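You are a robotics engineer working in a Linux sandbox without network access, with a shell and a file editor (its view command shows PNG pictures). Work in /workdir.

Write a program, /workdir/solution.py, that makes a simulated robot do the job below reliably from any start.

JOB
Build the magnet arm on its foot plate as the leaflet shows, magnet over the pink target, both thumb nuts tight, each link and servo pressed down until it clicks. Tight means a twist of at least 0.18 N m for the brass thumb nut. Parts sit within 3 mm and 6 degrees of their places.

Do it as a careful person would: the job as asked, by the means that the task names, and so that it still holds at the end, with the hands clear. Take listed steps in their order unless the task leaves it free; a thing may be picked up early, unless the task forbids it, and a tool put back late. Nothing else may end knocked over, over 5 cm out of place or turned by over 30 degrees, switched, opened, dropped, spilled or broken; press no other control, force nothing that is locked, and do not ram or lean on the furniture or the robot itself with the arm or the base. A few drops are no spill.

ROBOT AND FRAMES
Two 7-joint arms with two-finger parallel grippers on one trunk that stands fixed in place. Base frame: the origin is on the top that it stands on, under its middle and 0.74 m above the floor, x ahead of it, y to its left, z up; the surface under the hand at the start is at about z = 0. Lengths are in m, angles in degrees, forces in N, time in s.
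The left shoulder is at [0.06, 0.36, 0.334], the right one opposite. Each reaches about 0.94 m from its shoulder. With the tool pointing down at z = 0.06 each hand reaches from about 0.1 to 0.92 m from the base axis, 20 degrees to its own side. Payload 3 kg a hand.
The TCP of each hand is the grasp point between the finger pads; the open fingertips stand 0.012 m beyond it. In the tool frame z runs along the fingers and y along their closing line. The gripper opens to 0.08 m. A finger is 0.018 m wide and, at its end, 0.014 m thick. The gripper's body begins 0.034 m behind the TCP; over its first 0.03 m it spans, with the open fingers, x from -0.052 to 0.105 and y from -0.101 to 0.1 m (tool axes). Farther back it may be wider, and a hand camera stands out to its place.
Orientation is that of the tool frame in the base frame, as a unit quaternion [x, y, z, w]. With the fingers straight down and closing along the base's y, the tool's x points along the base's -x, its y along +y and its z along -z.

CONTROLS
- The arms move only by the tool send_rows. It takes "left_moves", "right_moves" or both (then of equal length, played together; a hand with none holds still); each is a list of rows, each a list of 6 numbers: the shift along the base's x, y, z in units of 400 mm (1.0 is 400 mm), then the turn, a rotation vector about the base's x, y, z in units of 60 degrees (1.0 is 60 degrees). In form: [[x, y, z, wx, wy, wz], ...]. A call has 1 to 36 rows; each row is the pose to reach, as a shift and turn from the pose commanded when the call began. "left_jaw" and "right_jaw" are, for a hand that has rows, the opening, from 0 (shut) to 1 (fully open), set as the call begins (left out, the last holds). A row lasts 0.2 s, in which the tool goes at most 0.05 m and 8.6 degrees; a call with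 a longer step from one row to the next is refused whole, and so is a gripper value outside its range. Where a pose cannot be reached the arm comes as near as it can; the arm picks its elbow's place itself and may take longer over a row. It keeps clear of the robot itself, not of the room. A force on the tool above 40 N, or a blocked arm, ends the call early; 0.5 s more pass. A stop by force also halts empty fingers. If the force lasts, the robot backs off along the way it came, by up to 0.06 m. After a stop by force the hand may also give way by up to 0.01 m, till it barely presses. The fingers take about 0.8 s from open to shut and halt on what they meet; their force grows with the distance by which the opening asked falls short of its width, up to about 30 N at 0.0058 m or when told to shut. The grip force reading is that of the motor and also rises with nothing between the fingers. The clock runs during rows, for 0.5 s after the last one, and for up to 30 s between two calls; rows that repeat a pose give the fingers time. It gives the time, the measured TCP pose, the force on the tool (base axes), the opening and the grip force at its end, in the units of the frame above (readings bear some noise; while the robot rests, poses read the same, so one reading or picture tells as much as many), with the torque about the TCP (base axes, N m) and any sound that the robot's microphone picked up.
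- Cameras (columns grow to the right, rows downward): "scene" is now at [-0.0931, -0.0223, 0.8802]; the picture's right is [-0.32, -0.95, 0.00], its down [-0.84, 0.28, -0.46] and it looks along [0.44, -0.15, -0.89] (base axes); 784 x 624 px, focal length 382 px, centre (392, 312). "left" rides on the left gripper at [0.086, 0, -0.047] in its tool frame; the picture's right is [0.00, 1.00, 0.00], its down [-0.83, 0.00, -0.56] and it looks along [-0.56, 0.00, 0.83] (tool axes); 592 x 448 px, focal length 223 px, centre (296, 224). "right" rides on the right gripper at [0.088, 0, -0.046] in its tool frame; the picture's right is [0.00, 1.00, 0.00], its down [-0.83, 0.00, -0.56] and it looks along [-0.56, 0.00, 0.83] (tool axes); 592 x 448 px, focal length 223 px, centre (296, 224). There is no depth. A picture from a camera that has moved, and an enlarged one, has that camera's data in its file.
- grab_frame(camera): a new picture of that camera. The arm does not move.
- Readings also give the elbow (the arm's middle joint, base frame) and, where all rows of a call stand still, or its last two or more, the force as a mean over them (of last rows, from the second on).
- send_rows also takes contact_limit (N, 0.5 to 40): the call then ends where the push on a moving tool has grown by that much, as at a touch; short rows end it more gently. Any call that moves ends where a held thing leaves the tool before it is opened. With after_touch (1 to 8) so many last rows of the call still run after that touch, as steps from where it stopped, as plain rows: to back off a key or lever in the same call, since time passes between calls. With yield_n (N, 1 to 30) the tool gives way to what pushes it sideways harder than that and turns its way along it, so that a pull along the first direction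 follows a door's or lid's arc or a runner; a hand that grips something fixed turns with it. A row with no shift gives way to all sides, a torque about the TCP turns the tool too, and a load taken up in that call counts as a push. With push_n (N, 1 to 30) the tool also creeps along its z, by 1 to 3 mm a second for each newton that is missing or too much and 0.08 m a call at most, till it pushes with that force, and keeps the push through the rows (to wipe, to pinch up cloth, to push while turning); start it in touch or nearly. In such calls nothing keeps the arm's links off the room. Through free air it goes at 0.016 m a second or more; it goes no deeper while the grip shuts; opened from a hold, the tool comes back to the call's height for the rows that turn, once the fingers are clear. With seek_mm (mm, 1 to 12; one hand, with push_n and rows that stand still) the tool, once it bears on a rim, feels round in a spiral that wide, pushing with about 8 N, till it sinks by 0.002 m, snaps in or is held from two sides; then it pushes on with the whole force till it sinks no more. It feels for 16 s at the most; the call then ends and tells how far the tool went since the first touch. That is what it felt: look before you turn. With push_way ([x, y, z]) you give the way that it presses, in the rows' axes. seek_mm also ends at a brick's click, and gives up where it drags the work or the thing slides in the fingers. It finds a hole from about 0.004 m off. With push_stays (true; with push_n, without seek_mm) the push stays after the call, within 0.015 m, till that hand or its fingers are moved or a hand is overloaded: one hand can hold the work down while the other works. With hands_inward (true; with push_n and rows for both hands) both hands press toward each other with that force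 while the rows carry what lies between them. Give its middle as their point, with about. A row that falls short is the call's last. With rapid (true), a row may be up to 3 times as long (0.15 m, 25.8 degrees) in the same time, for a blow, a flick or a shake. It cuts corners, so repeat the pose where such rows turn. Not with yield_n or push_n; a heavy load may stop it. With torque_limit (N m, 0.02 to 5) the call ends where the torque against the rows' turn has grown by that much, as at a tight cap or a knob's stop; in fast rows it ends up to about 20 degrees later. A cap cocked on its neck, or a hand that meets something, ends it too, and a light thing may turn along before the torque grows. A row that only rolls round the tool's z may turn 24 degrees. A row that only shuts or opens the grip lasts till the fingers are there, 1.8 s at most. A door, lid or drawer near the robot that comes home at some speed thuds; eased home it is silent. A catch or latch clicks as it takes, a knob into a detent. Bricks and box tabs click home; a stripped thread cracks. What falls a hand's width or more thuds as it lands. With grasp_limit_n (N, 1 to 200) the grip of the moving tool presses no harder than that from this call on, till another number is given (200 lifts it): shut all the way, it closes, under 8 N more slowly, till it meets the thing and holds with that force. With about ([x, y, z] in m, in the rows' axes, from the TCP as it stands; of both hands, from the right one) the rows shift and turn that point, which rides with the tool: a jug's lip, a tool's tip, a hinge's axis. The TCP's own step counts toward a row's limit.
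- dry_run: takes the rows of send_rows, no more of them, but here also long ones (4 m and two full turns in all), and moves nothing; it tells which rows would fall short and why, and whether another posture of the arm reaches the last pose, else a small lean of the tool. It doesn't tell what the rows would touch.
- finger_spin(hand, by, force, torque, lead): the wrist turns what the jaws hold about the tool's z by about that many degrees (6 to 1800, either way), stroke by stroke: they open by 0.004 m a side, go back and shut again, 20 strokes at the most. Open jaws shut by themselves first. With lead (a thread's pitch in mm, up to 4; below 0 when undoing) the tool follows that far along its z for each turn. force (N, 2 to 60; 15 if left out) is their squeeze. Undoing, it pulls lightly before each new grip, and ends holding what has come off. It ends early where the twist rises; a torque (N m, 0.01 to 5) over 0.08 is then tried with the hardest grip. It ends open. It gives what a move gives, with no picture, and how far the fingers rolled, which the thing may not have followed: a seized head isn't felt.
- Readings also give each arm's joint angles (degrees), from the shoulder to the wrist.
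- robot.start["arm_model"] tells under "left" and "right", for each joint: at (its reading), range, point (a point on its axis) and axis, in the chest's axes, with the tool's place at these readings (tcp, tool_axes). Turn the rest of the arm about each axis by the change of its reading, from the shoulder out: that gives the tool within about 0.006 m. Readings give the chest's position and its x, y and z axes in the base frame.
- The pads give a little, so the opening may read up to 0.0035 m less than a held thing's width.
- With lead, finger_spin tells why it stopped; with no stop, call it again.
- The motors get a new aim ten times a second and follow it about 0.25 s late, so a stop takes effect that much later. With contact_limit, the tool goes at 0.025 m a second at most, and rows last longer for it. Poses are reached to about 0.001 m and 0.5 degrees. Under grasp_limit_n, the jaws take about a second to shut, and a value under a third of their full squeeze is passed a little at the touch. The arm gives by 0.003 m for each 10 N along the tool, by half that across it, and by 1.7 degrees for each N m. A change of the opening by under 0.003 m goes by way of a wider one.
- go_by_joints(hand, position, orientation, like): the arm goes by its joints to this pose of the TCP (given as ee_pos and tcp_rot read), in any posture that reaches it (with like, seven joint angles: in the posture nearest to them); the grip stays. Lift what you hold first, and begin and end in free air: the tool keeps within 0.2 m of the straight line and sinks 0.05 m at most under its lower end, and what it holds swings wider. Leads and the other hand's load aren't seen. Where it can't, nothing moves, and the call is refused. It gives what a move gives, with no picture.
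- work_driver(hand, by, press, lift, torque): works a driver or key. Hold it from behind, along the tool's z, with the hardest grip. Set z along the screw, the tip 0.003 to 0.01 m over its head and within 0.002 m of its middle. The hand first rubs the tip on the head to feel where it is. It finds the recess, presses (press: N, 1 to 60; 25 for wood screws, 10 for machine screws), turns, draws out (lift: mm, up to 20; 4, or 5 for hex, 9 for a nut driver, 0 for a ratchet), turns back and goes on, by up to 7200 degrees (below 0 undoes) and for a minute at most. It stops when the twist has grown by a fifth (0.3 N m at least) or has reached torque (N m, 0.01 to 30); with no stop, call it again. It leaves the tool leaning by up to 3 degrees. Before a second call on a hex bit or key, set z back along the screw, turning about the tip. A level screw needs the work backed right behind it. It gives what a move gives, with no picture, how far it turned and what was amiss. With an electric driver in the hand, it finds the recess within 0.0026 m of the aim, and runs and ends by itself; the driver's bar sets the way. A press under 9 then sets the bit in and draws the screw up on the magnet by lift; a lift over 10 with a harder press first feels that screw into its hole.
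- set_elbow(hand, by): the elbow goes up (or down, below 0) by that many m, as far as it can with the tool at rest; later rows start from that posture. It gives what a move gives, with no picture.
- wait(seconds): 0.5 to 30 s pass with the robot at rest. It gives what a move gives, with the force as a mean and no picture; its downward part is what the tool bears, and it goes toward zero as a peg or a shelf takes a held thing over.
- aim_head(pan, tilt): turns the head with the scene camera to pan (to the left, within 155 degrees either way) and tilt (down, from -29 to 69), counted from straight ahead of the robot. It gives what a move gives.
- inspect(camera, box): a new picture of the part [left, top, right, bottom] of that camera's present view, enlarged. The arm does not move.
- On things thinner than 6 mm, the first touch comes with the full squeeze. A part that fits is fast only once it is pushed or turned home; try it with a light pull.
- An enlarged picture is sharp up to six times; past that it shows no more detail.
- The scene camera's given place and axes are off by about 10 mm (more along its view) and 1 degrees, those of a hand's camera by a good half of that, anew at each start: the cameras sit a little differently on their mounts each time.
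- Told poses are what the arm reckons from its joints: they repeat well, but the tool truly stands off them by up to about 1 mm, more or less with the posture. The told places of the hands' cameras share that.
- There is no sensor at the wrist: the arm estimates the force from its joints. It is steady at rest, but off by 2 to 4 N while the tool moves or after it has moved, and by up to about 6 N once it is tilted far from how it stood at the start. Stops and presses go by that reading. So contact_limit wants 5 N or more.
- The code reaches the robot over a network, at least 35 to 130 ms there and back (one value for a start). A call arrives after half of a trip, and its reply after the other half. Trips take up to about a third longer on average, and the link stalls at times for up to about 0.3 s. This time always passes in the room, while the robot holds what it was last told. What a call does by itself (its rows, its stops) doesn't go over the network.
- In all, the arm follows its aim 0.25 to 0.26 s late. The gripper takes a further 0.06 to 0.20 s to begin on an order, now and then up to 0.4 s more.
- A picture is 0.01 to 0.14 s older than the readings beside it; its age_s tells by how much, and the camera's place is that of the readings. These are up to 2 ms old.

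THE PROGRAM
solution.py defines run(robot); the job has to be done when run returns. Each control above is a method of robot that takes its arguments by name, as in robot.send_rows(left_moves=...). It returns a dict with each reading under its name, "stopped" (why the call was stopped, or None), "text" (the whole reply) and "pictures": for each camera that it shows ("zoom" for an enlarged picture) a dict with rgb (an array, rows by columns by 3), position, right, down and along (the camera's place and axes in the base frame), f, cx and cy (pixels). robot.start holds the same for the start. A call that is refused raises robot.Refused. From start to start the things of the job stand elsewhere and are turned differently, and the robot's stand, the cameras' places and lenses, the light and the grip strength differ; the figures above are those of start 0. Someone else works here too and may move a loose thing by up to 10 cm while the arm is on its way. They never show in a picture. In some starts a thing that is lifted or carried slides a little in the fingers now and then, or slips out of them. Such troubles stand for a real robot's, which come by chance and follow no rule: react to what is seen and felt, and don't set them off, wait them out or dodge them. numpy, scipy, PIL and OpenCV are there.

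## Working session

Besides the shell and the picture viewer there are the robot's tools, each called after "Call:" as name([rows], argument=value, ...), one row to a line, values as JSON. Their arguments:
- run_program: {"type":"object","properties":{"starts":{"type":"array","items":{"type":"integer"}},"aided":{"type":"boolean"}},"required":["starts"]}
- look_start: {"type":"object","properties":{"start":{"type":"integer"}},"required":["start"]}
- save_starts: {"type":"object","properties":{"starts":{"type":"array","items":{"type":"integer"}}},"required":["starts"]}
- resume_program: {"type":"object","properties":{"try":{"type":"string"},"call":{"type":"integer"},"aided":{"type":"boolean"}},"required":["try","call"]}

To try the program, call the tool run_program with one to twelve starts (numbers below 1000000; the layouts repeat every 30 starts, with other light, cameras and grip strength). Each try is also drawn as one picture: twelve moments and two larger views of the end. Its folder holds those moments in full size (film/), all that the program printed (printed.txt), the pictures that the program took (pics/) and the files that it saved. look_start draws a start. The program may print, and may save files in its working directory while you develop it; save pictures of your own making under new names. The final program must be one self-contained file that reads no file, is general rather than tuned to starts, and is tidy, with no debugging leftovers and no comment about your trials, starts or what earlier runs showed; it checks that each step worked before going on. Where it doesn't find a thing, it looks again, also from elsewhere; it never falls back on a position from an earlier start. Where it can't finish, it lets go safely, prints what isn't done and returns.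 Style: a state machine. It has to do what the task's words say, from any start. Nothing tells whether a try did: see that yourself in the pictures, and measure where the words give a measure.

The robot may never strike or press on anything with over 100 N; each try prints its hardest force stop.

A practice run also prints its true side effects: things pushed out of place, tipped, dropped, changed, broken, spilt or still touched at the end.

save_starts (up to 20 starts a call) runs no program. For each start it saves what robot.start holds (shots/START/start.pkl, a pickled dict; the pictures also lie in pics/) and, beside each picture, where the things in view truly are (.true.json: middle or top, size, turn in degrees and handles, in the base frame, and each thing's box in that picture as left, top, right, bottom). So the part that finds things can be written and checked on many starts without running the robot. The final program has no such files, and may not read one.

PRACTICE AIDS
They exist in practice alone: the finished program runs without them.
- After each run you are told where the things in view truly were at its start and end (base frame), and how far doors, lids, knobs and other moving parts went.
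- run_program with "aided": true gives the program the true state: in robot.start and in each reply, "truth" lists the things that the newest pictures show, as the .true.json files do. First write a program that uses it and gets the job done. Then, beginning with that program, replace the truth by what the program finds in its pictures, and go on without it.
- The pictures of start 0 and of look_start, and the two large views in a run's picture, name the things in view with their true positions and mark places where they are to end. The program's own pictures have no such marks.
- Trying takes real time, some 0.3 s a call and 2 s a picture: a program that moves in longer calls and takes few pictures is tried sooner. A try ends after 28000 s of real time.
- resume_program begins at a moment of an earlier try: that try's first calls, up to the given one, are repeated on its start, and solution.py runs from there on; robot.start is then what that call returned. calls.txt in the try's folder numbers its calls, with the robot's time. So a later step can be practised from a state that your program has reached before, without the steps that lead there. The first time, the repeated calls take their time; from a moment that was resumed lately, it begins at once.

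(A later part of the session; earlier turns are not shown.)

```bash
cd /workdir; cat src/g_rig.py src/h_space.py
```

```text
# ---------------------------------------------------------------- the robot's controls

class Trouble(Exception):
    """Something did not go as planned; the state machine looks again and decides anew."""


class Mishap(Trouble):
    """Trouble that is not the plan's fault: a thing was moved, or it slipped."""


class Refusal(Trouble):
    """The robot would not make a move, and nothing has moved."""


class Rig:
    """The robot's calls, with its newest readings."""

    def __init__(self, robot):
        self.robot, self.readings, self.clicks = robot, robot.start, 0
        chest = frame(robot.start["chest position"], np.array(robot.start["chest axes"]).T)
        self.arms = [Arm(self, hand, chest) for hand in SIDES]
        self.head = Head(self, "scene")
        self.feet = np.concatenate([arm_foot(arm.kinematics) for arm in self.arms])

    def call(self, control, **arguments):
        try:
            reply = getattr(self.robot, control)(**arguments)
        except self.robot.Refused as refusal:
            DEV[0].call(control, arguments, None)  #D
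            raise Refusal(f"{control} was refused: {refusal}") from None
        DEV[0].call(control, arguments, reply)  #D
        if "clock" in reply:
            self.readings = reply
        self.clicks += any(line.startswith("heard") and ("snap" in line or "click" in line)
                           for line in reply["text"].splitlines())
        return reply

    def body(self):
        return np.concatenate([MAST, self.feet] + [arm_links(arm.kinematics, arm.joints, arm.width) for arm in self.arms])

    def other(self, arm):
        return next(other for other in self.arms if other is not arm)


class Camera:
    """A camera, with the correction that its told pose needs."""

    def __init__(self, rig, name):
        self.rig, self.name, self.correction, self.load = rig, name, np.eye(4), None
        self.lens = View(rig.readings["pictures"][name])

    def told(self):
        return self.lens.told

    def blinkers(self):
        """What rides along with the camera and hides things from it."""
        return []

    def look(self, points=None, margin=0.0):
        """A new picture, enlarged on some points if given."""
        if points is None:
            return View(self.rig.call("grab_frame", camera=self.name)["pictures"][self.name], self.correction)
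        self.lens.pose = self.told() @ self.correction
        box = [int(round(edge)) for edge in self.lens.box_around(points, margin)]
        return View(self.rig.call("inspect", camera=self.name, box=box)["pictures"]["zoom"], self.correction)


class Head(Camera):
    def aim(self, pan, tilt):
        self.rig.call("aim_head", pan=pan, tilt=tilt)
        self.lens = self.look()


@dataclass
class Load:
    """What a hand holds: its kind, its pose in the tool frame and its width between the pads."""
    kind: Kind
    pose: np.ndarray
    width: float


class Arm(Camera):
    """One arm with its gripper and camera. `trail` holds the postures that it came by, the latest first."""

    def __init__(self, rig, hand, chest):
        super().__init__(rig, hand)
        self.kinematics = Kinematics(rig.readings["arm_model"][hand], chest)
        self.mount = inverse(self.pose) @ self.lens.told
        self.trail = []

    def read(self, name):
        return np.array(self.rig.readings[f"{self.name}_{name}"])

    @property
    def pose(self):
        return frame(self.read("ee_pos"), Rotation.from_quat(self.read("tcp_rot")).as_matrix())

    @property
    def joints(self):
        return self.read("joint angles")

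    @property
    def width(self):
        return float(self.read("grip_width"))

    @property
    def parked(self):
        return np.abs(self.joints - PARKED).max() < 12

    @property
    def held(self):
        return Thing(self.load.kind, self.pose @ self.load.pose)

    def told(self):
        return self.pose @ self.mount

    def blinkers(self, pose=None):
        return [Thing(Kind("fingers", "black", 2, Fingers(self.width)), self.pose if pose is None else pose)]

    def move(self, control, **arguments):
        """Runs a control that moves the arm, and tells why it was stopped, if it was."""
        if not self.trail or np.abs(self.joints - self.trail[0]).max() > 3:
            self.trail = [self.joints] + self.trail[:15]
        stopped = self.rig.call(control, **arguments)["stopped"] or ""
        if self.load and ("left the tool" in stopped or self.width < self.load.width - 4 * MM):
            kind, self.load = self.load.kind, None
            raise Mishap(f"the {kind.name} slipped out of the {self.name} hand")
        return stopped

    def moves(self, rows):
        """Rows of shifts (m) and rotation vectors (radians) in the base's axes, as the robot takes them."""
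        return {f"{self.name}_moves": (np.array(rows) / np.repeat([0.4, math.pi / 3], 3)).tolist()}

    def can_reach(self, pose):
        rows = np.linspace(0, 1, 5)[1:, None] * self.way_to(pose)
        return "fall short" not in self.rig.call("dry_run", **self.moves(rows))["text"]

    def rows(self, rows, jaw=None, **options):
        options.update(self.moves(rows))
        if jaw is not None:
            options[f"{self.name}_jaw"] = float(np.clip(jaw / 0.08, 0, 1))
        return self.move("send_rows", **options)

    def stay(self, count, **options):
        return self.rows(np.zeros((count, 6)), **options)

    def jaws(self, width):
        self.stay(1, jaw=width)

    def way_to(self, pose):
        here = self.pose
        return np.r_[pose[:3, 3] - here[:3, 3], Rotation.from_matrix(pose[:3, :3] @ here[:3, :3].T).as_rotvec()]

    def shift(self, way, speed=0.15, **options):
        """Goes straight by a shift and turn."""
        way = np.r_[way, 0, 0, 0][:6]
        count = max(1, math.ceil(np.linalg.norm(way[:3]) / (0.2 * speed)), math.ceil(np.linalg.norm(way[3:]) / 0.14))
        pieces = math.ceil(count / 36)
        shares = np.linspace(0, 1 / pieces, math.ceil(count / pieces) + 1)[1:]
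        for _ in range(pieces):
            stopped = self.rows(shares[:, None] * way, **options)
            if stopped:
                break
        return stopped

    def glide(self, pose, speed=0.15):
        """Goes straight through free air to a pose."""
        stopped = self.shift(self.way_to(pose), speed)
        distance, angle = gap(self.pose, pose)
        if stopped or distance > 0.012 or angle > 5:
            raise Trouble(f"the {self.name} hand did not get through: {stopped}")

    def trim(self, pose, point):
        """Nudges the tool until it is turned as at `pose` and a point that rides with it stands over its place."""
        for _ in range(4):
            way = np.r_[(carry(pose, point) - carry(self.pose, point)) * (1, 1, 0), 0, 0, self.way_to(pose)[5]]
            if np.linalg.norm(way[:2]) < 0.3 * MM and abs(way[5]) < 0.005:
                break
            self.shift(0.6 * way)

    def wrist_room(self):
        """How far the wrist can freely roll clockwise and anticlockwise, in degrees."""
        kinematics, wrist = self.kinematics, self.joints[6]
        room = np.array([kinematics.high[6] - wrist, wrist - kinematics.low[6]]) - 45
        return room if kinematics.axis[6] @ kinematics.tool[:3, 2] > 0 else room[::-1]

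    def roll(self, degrees, per_row=23.5, sink=0.0, **options):
        """Rolls the tool clockwise about its fingers, after a small step along them."""
        along = self.pose[:3, 2]
        angles = np.radians(np.linspace(0, degrees, 1 + math.ceil(abs(degrees) / per_row)))
        return self.rows([np.r_[sink * along, angle * along] for angle in angles[0 if sink else 1:]], **options)

    def swing(self, joints, pose):
        """Goes by the joints to a posture."""
        stopped = self.move("go_by_joints", hand=self.name, position=pose[:3, 3].tolist(), like=joints.tolist(),
                            orientation=Rotation.from_matrix(pose[:3, :3]).as_quat().tolist())
        if stopped:
            raise Trouble(f"the {self.name} arm was stopped: {stopped}")


# ---------------------------------------------------------------- keeping clear of things

def box_room(points, radii, boxes):
    """The least distance between some spheres and some boxes, below zero where they overlap."""
    beyond = np.maximum(boxes[:, :1] - points, points - boxes[:, 1:])
    distance = np.linalg.norm(np.maximum(beyond, 0), axis=2) + np.minimum(beyond.max(2), 0)
    return (distance - radii).min(initial=0.1)


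def gripper_room(pose, opening, balls):
    """The least distance between the gripper and some spheres."""
    local, radii = carry(inverse(pose), balls[:, :3]), balls[:, 3]
    local[:, 1] = np.abs(local[:, 1])
    close = (np.abs(local) - radii[:, None] < (0.13, 0.125, 0.32)).all(1) & (local[:, 2] - radii < 0.035)
    return box_room(local[close], radii[close], gripper_boxes(opening))


def finger_heights(pose, opening):
    """The heights of the gripper's pieces over the table, the fingertips' first."""
    boxes = gripper_boxes(opening) * [[[1, 0, 1], [1, 1, 1]]]
    boxes[:, 0, 1] = -boxes[:, 1, 1]
    return pose[2, 3] + (boxes * pose[2, :3]).min(1).sum(1)


def table_room(pose, opening):
    """How well the gripper clears the table. Its fingertips may come nearer than the rest of it."""
    heights = finger_heights(pose, opening)
    return min(4 * heights[0] - 2 * MM, heights[1:].min() - MM)


JOINT_WEIGHTS = np.array([1, 1, 0.7, 0.8, 0.4, 0.5, 0.3])
TUG_LIFT = 4 * MM


def lift_of(kind):
    """How far a thing is first lifted straight up. The core has to leave its block."""
    return 0.06 if kind is CORE else 0.025


@dataclass
class Walls:
    """The y of the wall on the right, and the x up to which the wall ahead surely leaves room."""
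    side: float = -math.inf
    back: float = math.inf

    def room(self, points):
        return np.minimum(points[..., 1] - self.side, self.back - points[..., 0])


@dataclass
class Access:
    """How an arm makes a straight stroke: how awkward that is, and its pose and posture at the far end."""
    cost: float
    far: np.ndarray
    joints: np.ndarray


class Space:
    """Spheres on everything that one arm has to keep clear of while the other is parked, and the walls.
    The robot itself keeps a hand KEEP_OUT away from both arms. `least` is the room that a stroke must leave."""

    def __init__(self, arm, obstacles, walls, least):
        self.arm, self.kinematics, self.walls, self.least, self.known = arm, arm.kinematics, walls, least, {}
        arms = np.r_[arm.rig.feet, arm_links(arm.rig.other(arm).kinematics, PARKED)]
        self.robot = np.r_[MAST, arms + (0, 0, 0, KEEP_OUT)]
        self.spheres = np.r_[obstacles, self.robot]
        self.slack = np.r_[np.zeros(len(obstacles) + len(MAST)), np.full(len(arms), KEEP_OUT)]
        self.tree = cKDTree(obstacles[obstacles[:, 2] > 0.02, :3])

    def hand_room(self, pose, opening, load=None):
        """How far the gripper and its load stay from the things, the table and the walls."""
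        room = min(table_room(pose, opening), self.walls.room(carry(pose, GRIPPER_OUTLINE)).min() - 0.012)
        if room < self.least:
            return room
        apart = self.spheres[:, :3] - carry(pose, (0, 0, -0.09))
        near = np.einsum("ij,ij->i", apart, apart) < (0.24 + self.spheres[:, 3]) ** 2
        balls = self.spheres[near]
        room = min(room, gripper_room(pose, opening, balls))
        if load:
            shape, place = load.kind.shape, pose @ load.pose
            room = min(room, carry(place, shape.corners)[:, 2].min(), box_room(
                carry(inverse(place), balls[:, :3]), balls[:, 3] - self.slack[near], np.array([[shape.low, shape.high]])))
        return room

    def arm_room(self, joints):
        """For many postures: how far the arm from elbow to wrist stays from the things, the table and the walls."""
        points, radii = forearm_balls(*self.kinematics.chain(joints)[:2])
        things = self.tree.query(points, distance_upper_bound=0.15)[0] - 0.008
        robot = (cdist(points.reshape(-1, 3), self.robot[:, :3]) - self.robot[:, 3]).min(1).reshape(things.shape)
        room = np.minimum(np.minimum(things, robot), np.minimum(points[..., 2], self.walls.room(points) - 0.015))
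        return (room - radii).min(1)

    def strain(self, joints):
        """How near postures are to the ends of their joints' ranges, or how twisted; infinite if out of range."""
        margin = np.minimum(joints - self.kinematics.low, self.kinematics.high - joints)
        cost = (np.maximum(0, 12 - margin) ** 2).sum(1) / 12 + np.maximum(0, 50 - joints[:, 3]) / 2
        cost += np.abs(joints[:, [0, 2, 4]]) @ (0.01, 0.03, 0.04) + np.maximum(0, np.abs(joints[:, 4]) - 90) / 10
        return np.where(margin.min(1) > 2, cost, np.inf)

    def awkwardness(self, joints):
        """The strain of postures with what their lack of room adds; infinite where they cannot be taken."""
        room, elbow_height = self.arm_room(joints), self.kinematics.chain(joints)[0][:, 3, 2]
        cost = self.strain(joints) + 30 * np.maximum(0, 0.45 - elbow_height) + 400 * np.maximum(0, 0.02 - room)
        return np.where(room > 0, cost, np.inf)

    def postures(self, pose, like=None):
        """The postures that reach a pose with room to spare, the best first, and how awkward each is."""
        joints = self.kinematics.postures(pose)
        extra = np.zeros(len(joints)) if like is None else 0.15 * np.abs(joints - like).max(1)
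        wanted = np.argsort(self.strain(joints) + extra)[:80]
        cost = self.awkwardness(joints[wanted]) + extra[wanted] if len(wanted) else extra
        order = np.argsort(cost)[:np.isfinite(cost).sum()]
        return joints[wanted][order], cost[order]

    def nearest_posture(self, pose, like):
        return next(iter(self.postures(pose, like)[0]), None)

    def can_glide(self, pose):
        """Whether the arm has room at the end of a straight stroke from where it is."""
        return self.arm_room(self.kinematics.glide(self.arm.joints, pose)[0])[0] > -3 * MM

    def access(self, near, far, opening):
        """The best way to make the straight stroke between two tool poses, or None."""
        key = np.round(np.r_[near, far] * 2000).astype(int).tobytes(), opening
            self.known[key] = self.work_out_access(near, far, opening)

    def work_out_access(self, near, far, opening):
        room = 1.0
        for share in (0, 0.25, 0.6, 1):
            room = min(room, self.hand_room(near + share * (far - near), opening))
            if room < self.least:
                return None
        at_near, cost = (found[:48:2] for found in self.postures(near))
        if not len(at_near):
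            return None
        at_far, arrived = self.kinematics.glide(at_near, far)
        cost = np.where(arrived, cost + 0.5 * self.awkwardness(at_far), np.inf)
        cost += np.maximum(0, np.abs(at_far - at_near).max(1) - 15) / 4
        if not np.isfinite(cost).any():
            return None
        return Access(cost.min() + max(0, 8 - room / MM) ** 2 / 8, far, at_far[cost.argmin()])

    def approach(self, thing, grip):
        """The stroke to a grip: along the fingers if there is room for that, else from straight above; or None."""
        pose = thing.pose @ grip.pose
        if self.hand_room(pose, grip.opening) < self.least:
            return None
        along = self.access(pose, backed(pose, 0.09), grip.opening)
        above = along or self.access(pose, raised(pose, 0.08), grip.opening)
        if along or (above and thing.is_open_above(pose, grip.opening)):
            return above
        return self.access(pose, backed(pose, 0.05), grip.opening)

    def way_is_clear(self, start, end, tight_ends=(0, -1)):
        """Whether the joint-wise straight way between two postures has room. Near its tight ends less will do."""
        joints = np.linspace(start, end, 5 + int((np.abs(end - start) * JOINT_WEIGHTS).max() / 2))
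        poses, arm_room = self.kinematics.chain(joints)[2], self.arm_room(joints)
        for_arm, for_hand = np.full(len(joints), 0.008), np.full(len(joints), 0.02)
        for k in tight_ends:
            gain = 0.2 * np.linalg.norm((poses - poses[k])[:, :3] * (0.04, 0.04, 0.04, 1), axis=(1, 2))
            for_arm = np.minimum(for_arm, min(-0.009, arm_room[k] - 0.004 if k == 0 else 0) + gain)
            for_hand = np.minimum(for_hand, min(0.003, self.hand_room(poses[k], self.arm.width, self.arm.load) - MM) + gain)
        return (arm_room > for_arm).all() and all(
            self.hand_room(poses[k], self.arm.width, self.arm.load) > for_hand[k] for k in np.argsort(-for_hand))

    def climb(self, pose, height, opening, load):
        """The corners of a clear way from a pose up by some height, if need be with a step aside first; or None."""
        asides = [far * turn("z", yaw)[:3, 0] + 0.02 * UP
                  for far in (0.04, 0.09) for yaw in (180, 135, 225, 90, 270, 45, 315, 0)]
        for aside in [np.zeros(3), -0.05 * pose[:3, 2]] + asides:
            foot = frame(aside) @ pose
            poses = [raised(foot, rise) for rise in np.linspace(0, height, 2 + int(height / 0.03))[1:]]
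            if aside.any():
                poses += [frame(share * aside) @ pose for share in (0.3, 0.65, 1)]
            if all(self.hand_room(at, opening, load) > self.least + MM for at in poses):
                return [foot] * int(aside.any()) + [raised(foot, height)]
        return None

    def lift_cost(self, pose, joints, grip, kind):
        """How awkward it is to take a gripped thing up and out; infinite if the hand has no way."""
        corners = self.climb(raised(pose, lift_of(kind)), 0.22, grip.width, Load(kind, inverse(grip.pose), grip.width))
        if not corners:
            return math.inf
        return min(10, self.awkwardness(self.kinematics.glide(joints, raised(corners[-1], -0.08))[0])[0] / 3)

    def can_tug(self, thing, grip, joints, shift):
        """Whether a loosely gripped thing can be drawn along by a shift without getting any nearer to others."""
        load, start = Load(thing.kind, inverse(grip.pose), grip.width), raised(thing.pose @ grip.pose, TUG_LIFT)
        least = min(0.0, self.hand_room(start, grip.opening, load)) - 0.5 * MM
        shares = np.linspace(0, 1, 2 + int(np.linalg.norm(shift) / 0.01))[1:]
        if any(self.hand_room(frame(share * shift) @ start, grip.opening, load) < least for share in shares):
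            return False
        joints, arrived = self.kinematics.glide(joints, frame(shift) @ start)
        return arrived[0] and self.awkwardness(joints)[0] < 40

    def exits(self, pose, joints):
        """Clear straight ways up from a pose and posture, ever higher: their corners and their last postures."""
        found = [([pose], joints)]
        for height in (0.04, 0.08, 0.12, 0.17, 0.22, 0.28, 0.35):
            corners = self.climb(pose, height, self.arm.width, self.arm.load)
            if not corners:
                break
            top, arrived = self.kinematics.glide(found[-1][1], corners[-1])
            if not arrived[0] or self.awkwardness(top)[0] == np.inf or np.abs(top - joints).max() > 60:
                break
            found.append(([pose] + corners, top[0]))
        return found

    def grow(self, tree, target, tight_ends=(0,)):
        """Extends a tree of ways (corners and postures) toward a posture as far as there is room; gives the way."""
        corners, postures = min(tree, key=lambda way: np.linalg.norm((way[1][-1] - target) * JOINT_WEIGHTS))
        count = math.ceil(np.abs((target - postures[-1]) * JOINT_WEIGHTS).max() / 15)
        for joints in np.linspace(postures[-1], target, count + 1)[1:]:
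            x, _, z = self.kinematics.pose(joints)[:3, 3]
            if (z > 0.3 and x < 0.1) or not self.way_is_clear(postures[-1], joints, tight_ends):
                break
            postures = postures + [joints]
            tree.append((corners, postures))
        return corners, postures

    def shortened(self, postures):
        """The postures after the first that are left of a way when its corners are cut."""
        if len(postures) < 2:
            return []
        reached = next((k for k in range(len(postures) - 1, 1, -1) if self.way_is_clear(postures[0], postures[k])), 1)
        return [postures[reached]] + self.shortened(postures[reached:])

    def ways(self, goal, joints):
        """Clear ways to a pose and posture: corners up, postures, corners down. The low and direct ones come first,
        then detours from two trees that grow back along the arm's trail and toward random postures."""
        ups, downs = self.exits(self.arm.pose, self.arm.joints), self.exits(goal, joints)
        for (up, start), (down, end) in sorted(product(ups, downs), key=lambda pair: sum(
                corners[-1][2, 3] ** 2 + 0.004 * len(corners) for corners, _ in pair)):
            if self.way_is_clear(start, end):
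                yield up[1:], [end], down[::-1]
        trees = [[(corners, [posture]) for corners, posture in exits] for exits in (ups, downs)]
        random, kinematics = np.random.default_rng(0), self.kinematics
        for posture in self.arm.trail:
            if self.hand_room(kinematics.pose(posture), self.arm.width, self.arm.load) > 0.003:
                self.grow(trees[0], posture, (0, -1))
        for count in range(400):
            target = random.dirichlet((1, 1, 1)) @ (self.arm.joints, joints, PARKED) + random.normal(0, 10 + count / 10, 7)
            target = np.clip(target, kinematics.low + 10, kinematics.high - 10)
            (up, outward), (down, inward) = (self.grow(tree, target) for tree in trees)
            if self.way_is_clear(outward[-1], inward[-1]):
                yield up[1:], self.shortened(outward + inward[::-1]), down[::-1]

    def follow(self, up, postures, down):
        """Goes along a way, and tells False if the arm has left it so far that it has to be planned anew."""
        arm = self.arm
        for pose in up:
            arm.glide(pose)
        for joints in postures:
            if not self.way_is_clear(arm.joints, joints):
                return False
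            hops = np.linspace(arm.joints, joints, 1 + math.ceil(max(np.abs(joints - arm.joints)[:6].max(), 1) / 45))[1:]
            poses = self.kinematics.chain(hops)[2]
            if joints is postures[-1]:
                poses[-1] = down[0]
            for hop, pose in zip(hops, poses):
                arm.swing(hop, pose)
        for pose in down[1:]:
            arm.glide(pose)
        return True

    def travel(self, goal, joints):
        """Takes the hand to a pose and posture: up, across by the joints, and down, all clear of the things."""
        arm, passed_over = self.arm, 0
        if gap(arm.pose, goal)[0] < 0.02 and np.abs(arm.joints - joints).max() < 15:
            return arm.glide(goal, 0.1)
        for attempt in range(7):
            way = next(islice(self.ways(goal, joints), passed_over, None), None)
            if not way:
                break
            try:
                if self.follow(*way):
                    return None
            except Refusal:
                passed_over += 1 + attempt
        raise Trouble(f"there is no clear way for the {arm.name} arm")

    def park(self):
        if not self.arm.parked:
            self.travel(self.kinematics.pose(PARKED), PARKED)
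```

```bash
cd /workdir; cat src/j_scene.py; cat src/f_body.py
```

```text
# ---------------------------------------------------------------- what is where

class Scene:
    """What the robot knows of the table. `built` follows STEPS, so it begins with the plate.
    `fallen` holds the kinds that may no longer stand upright on the table.
    `caution` scales the margins that are kept around things."""

    def __init__(self):
        self.walls, self.caution = Walls(), 1.0
        self.leaflets, self.built, self.loose, self.fallen = [], [], [], set()
        self.clutter = np.zeros((0, 4))
        self.bare = np.zeros(Ground.PLACES.shape[:2], bool)

    @property
    def things(self):
        return self.leaflets + self.built + self.loose

    def missing(self):
        """The kinds of the parts that are still needed and whose place is not known."""
        kinds = [step.kind for step in STEPS[len(self.built):]]
        for thing in self.loose:
            if thing.kind in kinds:
                kinds.remove(thing.kind)
        return kinds

    def forget(self, thing):
        self.loose = [other for other in self.loose if other is not thing]

    def seat(self, number):
        """Where the part of a step is to stand."""
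        step = STEPS[number]
        return (self.built[step.on].pose if step.on < len(self.built) else self.seat(step.on)) @ step.seat

    def step_of(self, thing):
        return next((n for n in range(len(self.built), len(STEPS)) if STEPS[n].kind is thing.kind), len(STEPS))

    def over_seat(self, thing):
        """How high a part that counts as loose stands over its seat; infinite if it does not stand there."""
        number = self.step_of(thing)
        if number != len(self.built) or not thing.upright:
            return math.inf
        *aside, height = thing.pose[:3, 3] - self.seat(number)[:3, 3]
        return height if math.hypot(*aside) < 3 * MM and height > -4 * MM else math.inf

    def has_entered(self, thing):
        return self.over_seat(thing) < (STEPS[len(self.built)].depth - 2.5) * MM

    def floors(self, eye, spot):
        """The heights of the table and of the built parts that the line from an eye to a spot passes just over."""
        cloud, heights = np.concatenate([carry(thing.pose, thing.shape.cloud) for thing in self.built]), {0.0}
        for height in np.arange(0.01, 0.27, 0.005):
            point = spot + (eye - spot) * height / eye[2]
            top = cloud[np.linalg.norm(cloud[:, :2] - point[:2], axis=1) < 0.008, 2].max(initial=0)
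            if 0.004 < height - top < 0.03 and min(abs(top - other) for other in heights) > 0.008:
                heights.add(top)
        return sorted(heights)[:3]

    def obstacles(self, without=(), until=0):
        """Spheres on everything in the way, as it will stand when the step `until` is due."""
        tower = self.built + [Thing(STEPS[n].kind, self.seat(n)) for n in range(len(self.built), until)]
        loose = [thing for thing in self.loose if thing not in without and self.step_of(thing) >= until]
        groups = (tower[1:], 0.0), (tower[:1] + loose, 2.5 * MM), (self.leaflets, 10 * MM)
        return np.concatenate([self.clutter] + [spheres(carry(thing.pose, thing.shape.cloud), self.caution * margin)
                                                for things, margin in groups for thing in things])

    def space(self, arm, without=(), until=0, least=-MM):
        return Space(arm, self.obstacles(without, until), self.walls, least)


def resting_prior(kind, pose, shift=6):
    """How far a thing that rests on the table may be from a guess of its pose."""
    if kind is PLATE:
        return stiffness(pose, (15, 15, 15), (1, 1, 4))
    return stiffness(pose, (shift, shift, 1), (0.5, 0.5, 8 if kind.folds < 360 or pose[2, 2] ** 2 < 0.9 else 0.01))


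def resting_fit(view, kind, guesses, reach, others, may_lean, most=900):
    """The best fit of a thing that lies flat as in some guess, unless it clearly leans or lies higher.
    That is believed more readily where it touches another thing, and never where it would reach into the table."""
    fit = best_fit(view, kind, guesses, reach, partial(resting_prior, kind), others, most)
    if not may_lean:
        return fit
    middle = carry(fit.pose, kind.shape.middle)
    guesses = [frame(middle) @ turn(axis, angle) @ frame(-middle) @ fit.pose
               for axis, angle in (("x", 0), ("x", 15), ("x", -15), ("y", 15), ("y", -15))]
    leaning = best_fit(view, kind, guesses, reach, partial(
        stiffness, shift=(6, 6, 5), tilt=(10, 10, 10), spinless=kind.folds == 360), others, most)
    cloud = carry(leaning.pose, kind.shape.cloud)
    propped = any(cKDTree(cloud).query(carry(other.pose, other.shape.cloud))[0].min() < 0.009 for other in others)
    better = leaning.score > fit.score + (0.06 if propped else 0.15)
    return leaning if better and cloud[:, 2].min() > -3 * MM else fit


@dataclass
class Sighting:
    """A camera's told pose, and the plate's pose as fitted in that camera's frame."""
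    told: np.ndarray
    seen: np.ndarray
    weight: np.ndarray


def reconcile(sightings, plate, plate_spread):
    """The correction of a camera's pose, and the plate's pose, that agree best with some sightings."""
    floor = np.diag(np.repeat([0.3 * MM, math.radians(0.08)], 3) ** 2)
    roots = [np.linalg.cholesky(np.linalg.inv(np.linalg.inv(seen.weight + np.eye(6)) + floor)).T for seen in sightings]
    spread = np.r_[np.full(3, 0.01), np.full(3, 0.02), plate_spread * np.array([1, 1, 0.03, 0.4, 0.4, 4])]

    def misfit(x):
        back = inverse(plate @ twist(x[6:]))
        return np.concatenate([root @ untwist(back @ seen.told @ twist(x[:6]) @ seen.seen)
                               for root, seen in zip(roots, sightings)] + [x / spread])

    best = least_squares(misfit, np.zeros(12), x_scale=0.001)
    DEV[0].log("reconcile", best.x * 1000, round(best.cost, 1))  #D
    return twist(best.x[:6]), level(plate @ twist(best.x[6:] * (1, 1, 0, 1, 1, 1)))


class Finder:
    """Finds things in pictures and enters them in the scene."""

    ORDER = (YELLOW_LINK, RED_LINK, BRACKET, BASE_SERVO, SHOULDER_SERVO, ELBOW_SERVO, TURNTABLE, COIL, NUT, CORE)
    FROM_AFAR = {NUT: PLAIN_NUT}
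    COLUMNS = Ground.PLACES[::5, ::5, None] + np.arange(0.01, 0.12, 0.012)[:, None] * UP

    def __init__(self, rig, scene):
        self.rig, self.scene = rig, scene
        self.empty, self.taken = np.zeros((2, *self.COLUMNS.shape[:3]), bool)

    def landmarks(self, view):
        """Finds the leaflets, which stand before the wall ahead, and the side wall in a wide picture."""
        ground = Ground(view, self.rig.body())
        leaflets = self.scene.leaflets = ground.leaflets()
        back = max((leaflet.corners[:, 0].max() for leaflet in leaflets), default=math.inf)
        self.scene.walls = Walls(ground.right_edge(leaflets), back)
        DEV[0].log("landmarks", [(l.pose[:2, 3], heading(l.pose)) for l in leaflets], self.scene.walls.side, back)  #D

    def strips(self, first):
        """Enlarged pictures of the head's camera across the table, beginning near y = first."""
        for y in sorted(np.arange(self.scene.walls.side + 0.15, 0.5, 0.27), key=lambda y: abs(y - first)):
            yield self.rig.head.look(np.array([(x, y + side, 0) for x in (0.03, 0.53) for side in (-0.2, 0.2)]))

    def known(self, camera):
        """What is known to be in a camera's view. While the core is missing, its block is looked at afresh."""
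        unsure = BLOCK if CORE in self.scene.missing() else None
        return [thing for thing in self.scene.things if thing.kind is not unsure] + camera.blinkers()

    def ground(self, camera, view):
        ground = Ground(view, self.rig.body())
        ground.read_paints(self.scene.walls.side, self.known(camera))
        return ground

    def rests(self, kind, ground, patch):
        """The ways in which a thing that shows as a patch may be lying."""
        if kind not in self.scene.fallen:
            return [np.eye(4)]
        return [raised(rest, floor) for floor in self.scene.floors(ground.view.eye, patch.mean(0)) for rest in kind.rests]

    def identify(self, camera, ground, kind, looks):
        """An enlarged picture of a thing of a kind that a ground shows, and its fit there; or None.
        `looks` is the kind as it appears from afar."""
        blockers, options = self.known(camera), []
        least = 0.0 if kind in (PLATE, CORE, CORE_IN_BLOCK) else 0.3
        for patch in ground.patches(looks, self.scene.built if kind in self.scene.fallen else [])[:6]:
            guesses = [sorted(ground.guesses(looks, rest, patch), key=lambda guess: -guess[0])
                       for rest in self.rests(kind, ground, patch)]
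            top = max((found[0][0] for found in guesses if found), default=-1)
            if top > least:
                options.append((top, [pose for found in guesses for value, pose in found[:14] if value > top - 0.25]))
        for top, poses in sorted(options, key=lambda option: -option[0])[:3]:
            view = camera.look(np.concatenate([carry(pose, looks.shape.corners) for pose in poses]), 0.01)
            fit = resting_fit(view, kind, poses, 0.008 if kind is PLATE else 0.006, blockers,
                              kind in self.scene.fallen, 500)
            paint = ground.agreement(*ground.silhouette(looks.shape, fit.pose))
            spill = ground.spill(Thing(looks, fit.pose))
            DEV[0].found(camera, view, looks, fit, top=top, paint=paint, spill=spill, guesses=len(poses))  #D
            if fit.score - spill > 0.47 and fit.count > 70 and (kind is PLATE or paint > max(least, top - 0.3)):
                return view, fit
        return None

    def at_seat(self, camera, view):
        """The part that is due, if a camera sees it in its seat or standing on it; in a list."""
        scene = self.scene
        step, seat = STEPS[len(scene.built)], scene.seat(len(scene.built))
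        guesses = [raised(seat, height * MM) for height in np.linspace(0, step.depth, 2 + int(step.depth / 7))]
        corners = np.concatenate([carry(pose, step.kind.shape.corners) for pose in guesses])
        if camera is self.rig.head or view.shows(view.pixels(corners)).mean() < 0.9:
            return []
        view = camera.look(corners, 0.01)
        fit = best_fit(view, step.kind, guesses, 0.006, partial(
            stiffness, shift=(4, 4, 4), tilt=(3, 3, 5), spinless=step.kind is COIL), scene.things + camera.blinkers())
        DEV[0].found(camera, view, step.kind, fit, seat=1)  #D
        return [Thing(step.kind, fit.pose)] if fit.score > 0.48 and fit.count > 70 else []

    def find(self, camera, ground, kind):
        """What a picture shows of a missing part: that part, with its block if it stands in one; or nothing."""
        scene, fallen = self.scene, kind in self.scene.fallen
        seated = fallen and kind is STEPS[len(scene.built)].kind and self.at_seat(camera, ground.view)
        if seated:
            return seated
        if kind is CORE:
            found = self.identify(camera, ground, CORE_IN_BLOCK, CORE_IN_BLOCK)
            if found:
                scene.loose = [thing for thing in scene.loose if thing.kind is not BLOCK]
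                return [Thing(BLOCK, found[1].pose), Thing(CORE, raised(found[1].pose, 4 * MM))]
        found = (fallen or kind is not CORE) and self.identify(camera, ground, kind, self.FROM_AFAR.get(kind, kind))
        return [Thing(kind, found[1].pose).laid()] if found else []

    def scan(self, camera, view):
        """Looks for the missing parts in one picture, and notes where else it shows the table to be bare or taken."""
        scene = self.scene
        ground = self.ground(camera, view)
        for kind in sorted(scene.missing(), key=self.ORDER.index):
            things = self.find(camera, ground, kind)
            if things:
                scene.loose = scene.loose + things
                ground.free &= ~grown(ground.behind(things), 3)
                apart = np.linalg.norm(scene.clutter[:, :2] - things[0].middle[:2], axis=1)
                scene.clutter = scene.clutter[apart > things[0].shape.radius + 0.01]
        scene.bare |= ground.free & ~ground.odd
        cells, odd = ground.cells(self.COLUMNS), grown(cv2.erode(ground.odd.astype(np.uint8), np.ones((5, 5))), 5)
        self.empty |= (ground.free & ~odd)[cells]
        self.taken |= (ground.free & odd & ~grown(ground.behind(scene.things), 8))[cells]

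    def map_clutter(self):
        """Enters all else that stands on the table, as columns that no picture looks through."""
        points = self.COLUMNS[np.logical_and.accumulate(~self.empty & self.taken[..., :1], axis=2)]
        known = np.r_[self.scene.obstacles(), MAST, self.rig.feet]
        distance, nearest = cKDTree(known[:, :2]).query(points[:, :2])
        self.scene.clutter = spheres(points[distance > known[nearest, 3] + 0.015], 0.008)

    def blockers(self, camera, thing):
        held = [camera.held] if camera.load else []
        return [other for other in self.scene.things if other is not thing] + held + camera.blinkers()

    def refit(self, camera, view, thing, reach, doubt=False):
        """The best fit of a loose thing near its known pose; in doubt also in the poses that look much like it."""
        kind, fallen, turns = thing.kind, thing.kind in self.scene.fallen, [np.eye(4)]
        if doubt and kind is CORE:
            turns.append(turn("z", 30))
        elif doubt:
            turns = [twin for twin in kind.twins if fallen or tilt(twin) < 1]
        guesses = [kind.grounded(thing.pose @ motion, thing.corners[:, 2].min()) for motion in turns]
        return resting_fit(view, kind, guesses, reach, self.blockers(camera, thing), fallen)

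    def drop_the_moved(self, camera, view):
        """Forgets the loose parts that a picture should show plainly and does not."""
        for thing in self.scene.loose:
            points = carry(thing.pose, thing.shape.cloud)
            plain = view.shows(view.pixels(points)) & ~hidden_by(self.blockers(camera, thing), points, view.eye)
            if thing.kind not in (BLOCK, CORE) and plain.mean() > 0.85 and view.scale(thing.middle) > 700:
                fit = self.refit(camera, view, thing, 0.005)
                DEV[0].found(camera, view, thing.kind, fit, neighbour=1)  #D
                if fit.score < 0.33:
                    self.scene.forget(thing)


# ---------------------------------------------------------------- the robot's body

def spheres(points, radius):
    return np.c_[points, np.full(len(points), radius)]


def rod(a, b, radius):
    return spheres(np.linspace(a, b, 2 + int(math.dist(a, b) / (0.6 * radius))), radius)


MAST = np.r_[rod((0, 0, 0), (0, 0, 0.06), 0.047), rod((-0.03, 0, 0.1), (0.04, 0, 0.1), 0.04),
             rod((0, 0, 0.1), (-0.12, 0, 0.75), 0.028), [(-0.13, 0, 0.86, 0.13)]]
PARKED = np.array([0.0, -28.5, 0.0, 80.0, 0.0, 128.5, 0.0])
KEEP_OUT = 0.032


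def arm_foot(kinematics):
    column = [(0, 0, 0, 76), (0, 0, 35, 73), (0, 0, 70, 67)] + [(0, 0, z, 61) for z in range(100, 340, 25)]
    heel = [(x, y, 15, 62) for x in (-30, -70, -100) for y in (-35, 35)]
    return np.array(column + heel) * MM + np.r_[kinematics.shoulder[:2], 0, 0]


def arm_links(kinematics, joints, opening=0.08):
    """Spheres on an arm, from its shoulder to its fingertips."""
    (shoulder, _, upper, elbow, wrist, _, flange), axes, tool = (result[0] for result in kinematics.chain(joints))
    sideways = 0.065 * axes[1]
    hand = [((0, -0.07, -0.07), (0, 0.07, -0.07), 0.045), ((0.06, 0, -0.07), (0.08, 0, -0.07), 0.035)]
    hand += [((0, side * (opening / 2 + 0.008), 0.003), (0, side * (opening / 2 + 0.018), -0.034), 0.017)
             for side in (-1, 1)]
    return np.concatenate([rod(shoulder - sideways, shoulder + sideways, 0.066), rod(shoulder, upper, 0.07),
                           rod(upper, elbow, 0.075), rod(elbow, wrist, 0.07), rod(wrist, flange, 0.06),
                           rod(flange, carry(tool, (0, 0, -0.1)), 0.055)]
                          + [rod(*carry(tool, ends), radius) for *ends, radius in hand])


def forearm_balls(places, axes):
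    """For many postures: the centres of balls on the arm from above the elbow to the flange, and their radii."""
    upper, elbow, wrist, flange = (places[:, k] for k in (2, 3, 4, 6))
    balls = [(upper, 0.08), (flange, 0.06)] + [(elbow + share * (wrist - elbow), 0.072) for share in np.arange(7) / 6]
    for side in (-1, 1):
        balls += [(elbow + 0.055 * side * axes[:, 3], 0.068), (wrist + 0.07 * side * axes[:, 5], 0.06),
                  (0.7 * wrist + 0.3 * elbow + 0.06 * side * axes[:, 5], 0.04)]
    return np.stack([centre for centre, _ in balls], 1), np.array([radius for _, radius in balls])


def gripper_boxes(opening):
    """Corners of boxes around the gripper's half on the +y side: the finger from its tip up, then the rest."""
    half = opening / MM / 2
    return MM * np.array([((-9, half, -4), (9, half + 15, 12)), ((-11, half, -13), (11, half + 23, -4)),
                          ((-13, half, -34), (13, half + 31, -13)), ((-21, -1, -100), (21, 102, -34)),
                          ((-53, -1, -80), (0, 17, -44)), ((0, -1, -95), (107, 15, -47)),
                          ((-26, -1, -155), (26, 102, -100)), ((-47, -1, -260), (47, 47, -90))])


GRIPPER_OUTLINE = MM * np.array([(x, y, z) for x, y in ((107, 0), (-53, 0), *product((-26, 26), (-102, 102)))
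                                 for z in (-34, -130)] + [(0, -50, 12), (0, 50, 12)])


class Fingers(Shape):
    """The fingers, somewhat enlarged. They only hide things, so they need no edge points."""

    def __init__(self, opening):
        half = opening / MM / 2 - 1
        self.prisms = [Prism("black", span(-wide, wide, *sorted((side * half, side * (half + thick)))), low, high)
                       for side in (-1, 1) for wide, thick, low, high in ((11, 18, -10, 14), (13, 32, -34, -6))]
        self.prisms.append(Prism("white", oblong(40, 204), -100, -33))
        self.cloud = np.zeros((1, 3))
```

```bash
cd /workdir; cat src/k_planner.py; sed -n '/^class Finish/,$p' src/d_parts.py
```

```text
# ---------------------------------------------------------------- choosing hands, grips and places

@dataclass
class Plan:
    """A hand takes a thing to a goal: the seat of a step, or (with no step) a place on the table."""
    thing: Thing
    arm: Arm
    grip: Grip
    goal: np.ndarray
    settled: np.ndarray
    step: Step | None
    cost: float
    short: float = 0.0
    retreat: np.ndarray | None = None

    @property
    def hover(self):
        """How high over its goal the thing is looked at."""
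        return hover_over(self.step)


def hover_over(step):
    return max(0.06, step.depth * MM + 0.03) if step else 0.04


def first(plans):
    return next(filter(None, plans), None)


def cheapest(plans, among=None):
    return min(islice(filter(None, plans), among), key=lambda plan: plan.cost, default=None)


def easier(plan, than):
    return plan if plan and plan.cost < than.cost - 12 else None


class Planner:
    """Decides what to move next. Plans that went wrong are liked less from then on."""

    def __init__(self, rig, scene):
        self.rig, self.scene = rig, scene
        self.setbacks, self.bad_places, self.random = Counter(), [], np.random.default_rng(0)

    def spaces(self, without, until=0):
        return [self.scene.space(arm, without, until, 0.5 * MM) for arm in self.rig.arms]

    def dislike(self, plan, blame=1.0):
        self.setbacks[plan.arm, plan.grip] += 6 * blame
        self.setbacks[plan.arm, plan.thing.kind] += 2 * blame
        if blame == 1 and not plan.step:
            self.bad_places.append(plan.goal[:3, 3])

    def picks(self, thing, grips, spaces, bound, useful=bool):
        """The ways to take a thing, each with its cost, as long as one could still cost less than bound()."""
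        poses = {grip: thing.pose @ grip.pose for grip in grips}
        costs = {grip: grip.cost + lean(pose) / 10 for grip, pose in poses.items()
                 if lean(pose) < 62 and table_room(pose, grip.opening) > 0 and useful(grip)}
        for grip in sorted(costs, key=costs.get):
            if costs[grip] > bound():
                return
            for space in spaces:
                access = space.approach(thing, grip)
                if access:
                    cost = costs[grip] + access.cost + self.setbacks[space.arm, grip] + self.setbacks[space.arm, thing.kind]
                    if not (grip.loose or self.scene.has_entered(thing)):
                        cost += space.lift_cost(poses[grip], access.joints, grip, thing.kind)
                    if cost < math.inf:
                        yield space, grip, cost

    def pick_cost(self, thing, until=0, without=(), useful=bool):
        least, spaces = math.inf, self.spaces([thing, *without], until)
        for *_, cost in islice(self.picks(thing, thing.grips, spaces, lambda: least - 8, useful), 20):
            least = min(least, cost)
        return least

    def transfer(self, thing, goals, step, spaces):
        """The best plan that takes a thing to one of the goals(grip), or None."""
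        best, compared = None, 0

        def bound():
            return best.cost if best else math.inf

        for space, grip, cost in self.picks(thing, thing.grips, spaces, lambda: bound() - 9, goals):
            for goal in goals(grip):
                pose = goal.pose @ grip.pose
                total = cost + goal.cost + lean(pose) / 10
                access = total < bound() and space.access(raised(pose, goal.short), raised(pose, hover_over(step)), grip.opening)
                if access and total + access.cost < bound():
                    best = Plan(thing, space.arm, grip, goal.pose, goal.settled, step, total + access.cost, goal.short)
            compared += bool(best)
            if compared > 16:
                break
        return best

    def seat_is_free(self, thing, without=()):
        """Whether a hand will have room at a thing's seat, for a nut all the way round."""
        number = self.scene.step_of(thing)
        step, seats = STEPS[number], thing.kind.alike(self.scene.seat(number))
        spaces, grips = self.spaces([thing, *without], number), [grip for grip in thing.kind.grips if grip.seats]
        if step.finish is Finish.TIGHTEN:
            return min(spaces[0].hand_room(seat @ grips[0].pose, grips[0].width + 8 * MM) for seat in seats) > MM
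        return any(space.access(seat @ grip.pose, raised(seat @ grip.pose, hover_over(step)), grip.opening)
                   for grip, seat, space in product(grips, seats, spaces))

    def install(self, thing, without=()):
        """The best plan that takes a thing straight to its seat when its step is due, or None."""
        number = self.scene.step_of(thing)
        seats = thing.kind.alike(self.scene.seat(number))
        shorts = [short for short in (0, 8, 16, 32) if not short or (not thing.upright and short < STEPS[number].depth - 30)]

        def goals(grip):
            return [Goal(seat, seat, short / 4, short * MM) for short, seat in product(shorts, seats)
                    if grip.seats and lean(seat @ grip.pose) < 78]

        return self.transfer(thing, goals, STEPS[number], self.spaces([thing, *without], number))

    def neighbours(self, thing, place):
        """The other parts near a place that could be moved, the nearest first."""
        distance = {other: math.dist(other.middle[:2], place[:2]) for other in self.scene.loose
                    if other is not thing and other.kind is not BLOCK and not (other.kind is CORE and other.upright)}
        return [other for other in sorted(distance, key=distance.get) if distance[other] < 0.2]

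    def seat_neighbours(self, thing):
        return self.neighbours(thing, self.scene.seat(self.scene.step_of(thing))[:3, 3])

    def places(self, thing):
        """Places on the table for a thing, how far it stays clear of all else there, and how little each is liked:
        they should be roomy, near it, and not near the tower, the walls or the arms' feet."""
        scene, places = self.scene, Ground.PLACES[::10, ::10].reshape(-1, 3)
        obstacles = np.r_[scene.obstacles([thing]), scene.obstacles([thing], len(STEPS)), MAST, self.rig.feet]
        taken = (~grown(scene.bare, 12) | (Ground.X[:, None] < 0.06)).astype(np.uint8)
        for x, y, _, radius in obstacles[obstacles[:, 2] < 0.3]:
            cv2.circle(taken, (round((y - Ground.Y[0]) / Ground.CELL), round((x - Ground.X[0]) / Ground.CELL)),
                       math.ceil(radius / Ground.CELL), 1, -1)
        room = cv2.distanceTransform(1 - taken, cv2.DIST_L2, 5)[::10, ::10].ravel() * Ground.CELL - thing.shape.radius
        cost = 0.06 * np.linalg.norm(places - thing.middle, axis=1) - np.minimum(room, 0.09)
        cost += 0.5 * np.maximum(0, 0.2 - scene.walls.room(places))
        shunned = [(arm.kinematics.shoulder, 0.28) for arm in self.rig.arms] + [(scene.built[0].pose[:3, 3], 0.17)]
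        for centre, radius in shunned:
            cost += 0.5 * np.maximum(0, radius - np.linalg.norm(places[:, :2] - centre[:2], axis=1))
        order = np.argsort(cost)
        return places[order], room[order], cost[order]

    def clearings(self, thing):
        """The best free places for a thing, well apart from each other and from those that did not work."""
        places, room, _ = self.places(thing)
        passed, chosen = [thing.middle] + self.bad_places, []
        for place in places[room > 0.01]:
            if len(chosen) < 12 and min(math.dist(place[:2], other[:2]) for other in passed + chosen) > 0.05:
                chosen.append(place)
        return chosen

    def prospect(self, thing, ignored):
        """The cost of a thing's next move: to its seat or, if it has fallen over, to a less tilted rest."""
        plan, rests = self.install(thing, ignored), thing.kind.rests_up_to(tilt(thing.pose) - 7)
        return min(plan.cost if plan else math.inf, self.pick_cost(
            thing, 0, ignored, lambda grip: any(thing.kind.landing(grip, rest) for rest in rests)))

    def move_to(self, thing, place, rest, spaces, ignored):
        """A plan that lays a thing in a rest at a place, turned so that it can go on from there; or None."""
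        turns = [frame(place) @ turn("z", heading(thing.pose) + yaw) for yaw in range(0, 360, 30)]
        twins = [np.eye(4)] + [turn("z", 180)] * (thing.kind.folds == 2 and rest == 0)

        def goals(grip):
            landing = thing.kind.landing(grip, rest)
            return [landing.moved(motion) for motion in turns] if landing else []

        found = []
        for _ in range(4):
            plan = self.transfer(thing, goals, None, spaces)
            if not plan:
                break
            onward = self.prospect(Thing(thing.kind, plan.settled).laid(), ignored)
            if onward < math.inf:
                found.append(replace(plan, cost=plan.cost + max(0, onward - 15)))
            if onward < 22:
                break
            used = plan.settled @ inverse(thing.kind.landing(plan.grip, rest).settled)
            turns = [motion for motion in turns if min(gap(motion @ twin, used)[1] for twin in twins) > 45]
        return cheapest(found)

    def relocation(self, thing, righting=-10):
        """A plan that moves a thing to a clearing, where it lies less tilted by `righting` degrees or more; or None."""
        rests = thing.kind.rests_up_to(tilt(thing.pose) - righting)
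        if not rests or self.pick_cost(thing) == math.inf:
            return None
        spaces, places = self.spaces([thing]), self.clearings(thing)
        ignored = [thing] + ([] if self.seat_is_free(thing) else self.seat_neighbours(thing))
        return first(cheapest((self.move_to(thing, place, rest, spaces, ignored) for place in places), 3)
                     for rest in rests)

    def tug(self, thing):
        """A plan that drags a thing out of a tight spot to a better place nearby, and tips it if it lies askew."""
        places, _, costs = self.places(thing)
        shifts, askew = (places - thing.middle) * (1, 1, 0), (tilt(thing.pose) + 45) % 90 - 45
        tip = math.copysign(0.3, askew) * (abs(askew) > 20) * unit(np.cross(thing.pose[:3, 2], UP))
        tipped = thing.kind.grounded(frame(thing.middle) @ twist(np.r_[0, 0, 0, tip]) @ frame(-thing.middle) @ thing.pose)
        distance = np.linalg.norm(shifts, axis=1)
        better = tip.any() | ((distance > 0.025) & (costs < costs[distance.argmin()] - 0.008))
        wanted = np.flatnonzero((distance < 0.22) & better)
        wanted = wanted[np.sort(thinned(shifts[wanted], 0.035))]
        best, grips = None, thing.loose_grips(self.random)
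        for space, grip, cost in islice(self.picks(thing, grips, self.spaces([thing]), lambda: 30), 60):
            joints = space.approach(thing, grip).joints
            for shift, extra in zip(shifts[wanted], 200 * (costs[wanted] - costs.min())):
                if best and cost + extra > best.cost:
                    break
                if space.can_tug(thing, grip, joints, shift):
                    goal = frame(shift) @ tipped
                    if space.hand_room(raised(goal @ grip.pose, TUG_LIFT), grip.opening) < 0:
                        goal, extra = thing.kind.grounded(frame(shift) @ thing.pose), extra + 15
                    best = cheapest([best, Plan(thing, space.arm, grip, goal, goal, None, cost + extra)])
        return best

    def make_room(self, near, helps):
        """A plan that moves one of some parts, or the first of several, whose going helps; or None."""
        groups = [[other] for other in near] + [near[:count] for count in range(2, len(near) + 1)]
        return first(first(map(self.relocation, group)) for group in groups if helps(group))

    def make_room_at(self, thing):
        stuck = self.pick_cost(thing) == math.inf
        return self.make_room(self.neighbours(thing, thing.middle), lambda group: (
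            self.pick_cost(thing, 0, group) < math.inf if stuck else self.install(thing, group)))

    def rescue(self):
        """A plan that moves a part which the growing arm would soon put out of reach, or None."""
        for thing in self.scene.loose:
            number = self.scene.step_of(thing)
            if len(self.scene.built) < number < len(STEPS):
                later = self.pick_cost(thing, number)
                if later > 18 and self.pick_cost(thing) < later - 6:
                    plan = self.relocation(thing)
                    if plan:
                        return plan
        return None

    def options(self, due):
        """Plans for the parts that are due (None where there is no such plan), the best sort first."""
        due = [thing for thing in due if self.scene.over_seat(thing) < math.inf] or due
        yield self.rescue()
        if not self.seat_is_free(due[0]):
            yield self.make_room(self.seat_neighbours(due[0]), partial(self.seat_is_free, due[0]))
        standing, lying = [thing for thing in due if thing.upright], [thing for thing in due if not thing.upright]
        plan = (cheapest(map(self.install, standing)) or first(self.relocation(thing, 7) for thing in lying)
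                or cheapest(map(self.install, lying)) or first(map(self.relocation, due)))
        if plan and plan.cost > 28 and plan.step:
            yield easier(self.relocation(plan.thing), plan)
        if plan and plan.cost > 28 and self.pick_cost(plan.thing) > 28:
            yield easier(self.tug(plan.thing), plan)
        yield plan
        yield first(map(self.make_room_at, due))
        yield first(map(self.tug, due))

    def next_plan(self, due):
        """The best plan, with smaller margins around things only if there is no other; or None."""
        for self.scene.caution in (1.0, 0.3, 0.0):
            plan = first(self.options(due))
            if plan:
                return plan
        return None
class Finish(Enum):
    """What makes a part fast once it is in its seat."""
    REST = auto()
    CLICK = auto()
    TIGHTEN = auto()


@dataclass(eq=False)
class Step:
    """A step of the leaflet. The part seats at (x, z) of the part of step `on`, after sliding `depth` down,
    and may be pressed with `force` (N) at the most."""
    kind: Kind
    on: int
    x: float
    z: float
    depth: float
    finish: Finish = Finish.REST
    force: float = 5

    @property
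    def seat(self):
        return frame((self.x * MM, 0, self.z * MM))


STEPS = (
    Step(PLATE, 0, 0, 0, 0),
    Step(BASE_SERVO, 0, 0, 12.9, 12.5, Finish.REST, 15),
    Step(NUT, 0, -43, 48.9, 10.2, Finish.TIGHTEN),
    Step(NUT, 0, 43, 48.9, 10.2, Finish.TIGHTEN),
    Step(TURNTABLE, 1, 0, 40, 7, Finish.CLICK, 26),
    Step(SHOULDER_SERVO, 4, 0, 9, 12, Finish.CLICK, 26),
    Step(RED_LINK, 5, 0, 26.3, 26, Finish.CLICK, 26),
    Step(ELBOW_SERVO, 6, 0, 97.3, 12, Finish.CLICK, 26),
    Step(YELLOW_LINK, 7, 41, 21, 21, Finish.CLICK, 22),
    Step(BRACKET, 8, 76.5, 24, 12, Finish.CLICK, 14),
    Step(COIL, 9, 19.5, -30.2, 42.2),
    Step(CORE, 10, 0, -21.8, 75),
)


@dataclass(eq=False)
class Thing:
    kind: Kind
    pose: np.ndarray

    @property
    def shape(self):
        return self.kind.shape

    @property
    def middle(self):
        return carry(self.pose, self.shape.middle)

    @property
    def corners(self):
        return carry(self.pose, self.shape.corners)

    @property
    def upright(self):
        return tilt(self.pose) < 8

    @property
    def grips(self):
        return self.kind.grips if self.upright else self.kind.pinches

    def is_open_above(self, tool, opening):
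        """Whether open fingers around the thing can go straight up without catching it."""
        own = spheres(carry(self.pose, self.shape.cloud), 0)
        return all(gripper_room(raised(tool, rise), opening, own) > 0 for rise in (0.006, 0.012, 0.02, 0.035, 0.05))

    def loose_grips(self, random):
        """Grips from random sides that have some piece of the thing between the pads, the less wedged the better."""
        skin, own = carry(self.pose, self.shape.skin), spheres(carry(self.pose, self.shape.cloud), 0)
        turns = random.uniform((0, -55, -30), (360, 55, 30), (3000, 3))
        for spot, (yaw, swing, roll) in zip(random.choice(skin, len(turns)), turns):
            pose, width = tool_down(spot, yaw) @ turn("y", swing) @ turn("x", roll) @ inverse(PAD), 0.0
            for _ in range(3):
                pose = raised(pose, max(0, MM - finger_heights(pose, width + 11 * MM)[0]))
                x, y, z = carry(inverse(pose), skin).T / MM
                held, near = y[(np.abs(x) < 7) & (z < 9.5) & (z > -10)], y[(np.abs(x) < 11) & (z < 13)]
                if not len(held):
                    break
                pose, width = pose @ frame((0, (near.min() + near.max()) / 2 * MM, 0)), np.ptp(near) * MM
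            else:
                wedge = np.ptp(near) - np.ptp(held)
                if wedge < 12 and 4 * MM < width < 0.072 and gripper_room(pose, width + 4 * MM, own) > 0:
                    yield Grip(inverse(self.pose) @ pose, width, wedge + abs(roll) / 10, False, True)

    def laid(self):
        """The thing itself. If it is round and has fallen over, its frame is turned so that its y axis is level."""
        if self.kind.round and 8 <= tilt(self.pose) <= 172:
            self.pose = self.pose @ turn("z", math.degrees(math.atan2(-self.pose[2, 1], -self.pose[2, 0])))
        return self
```

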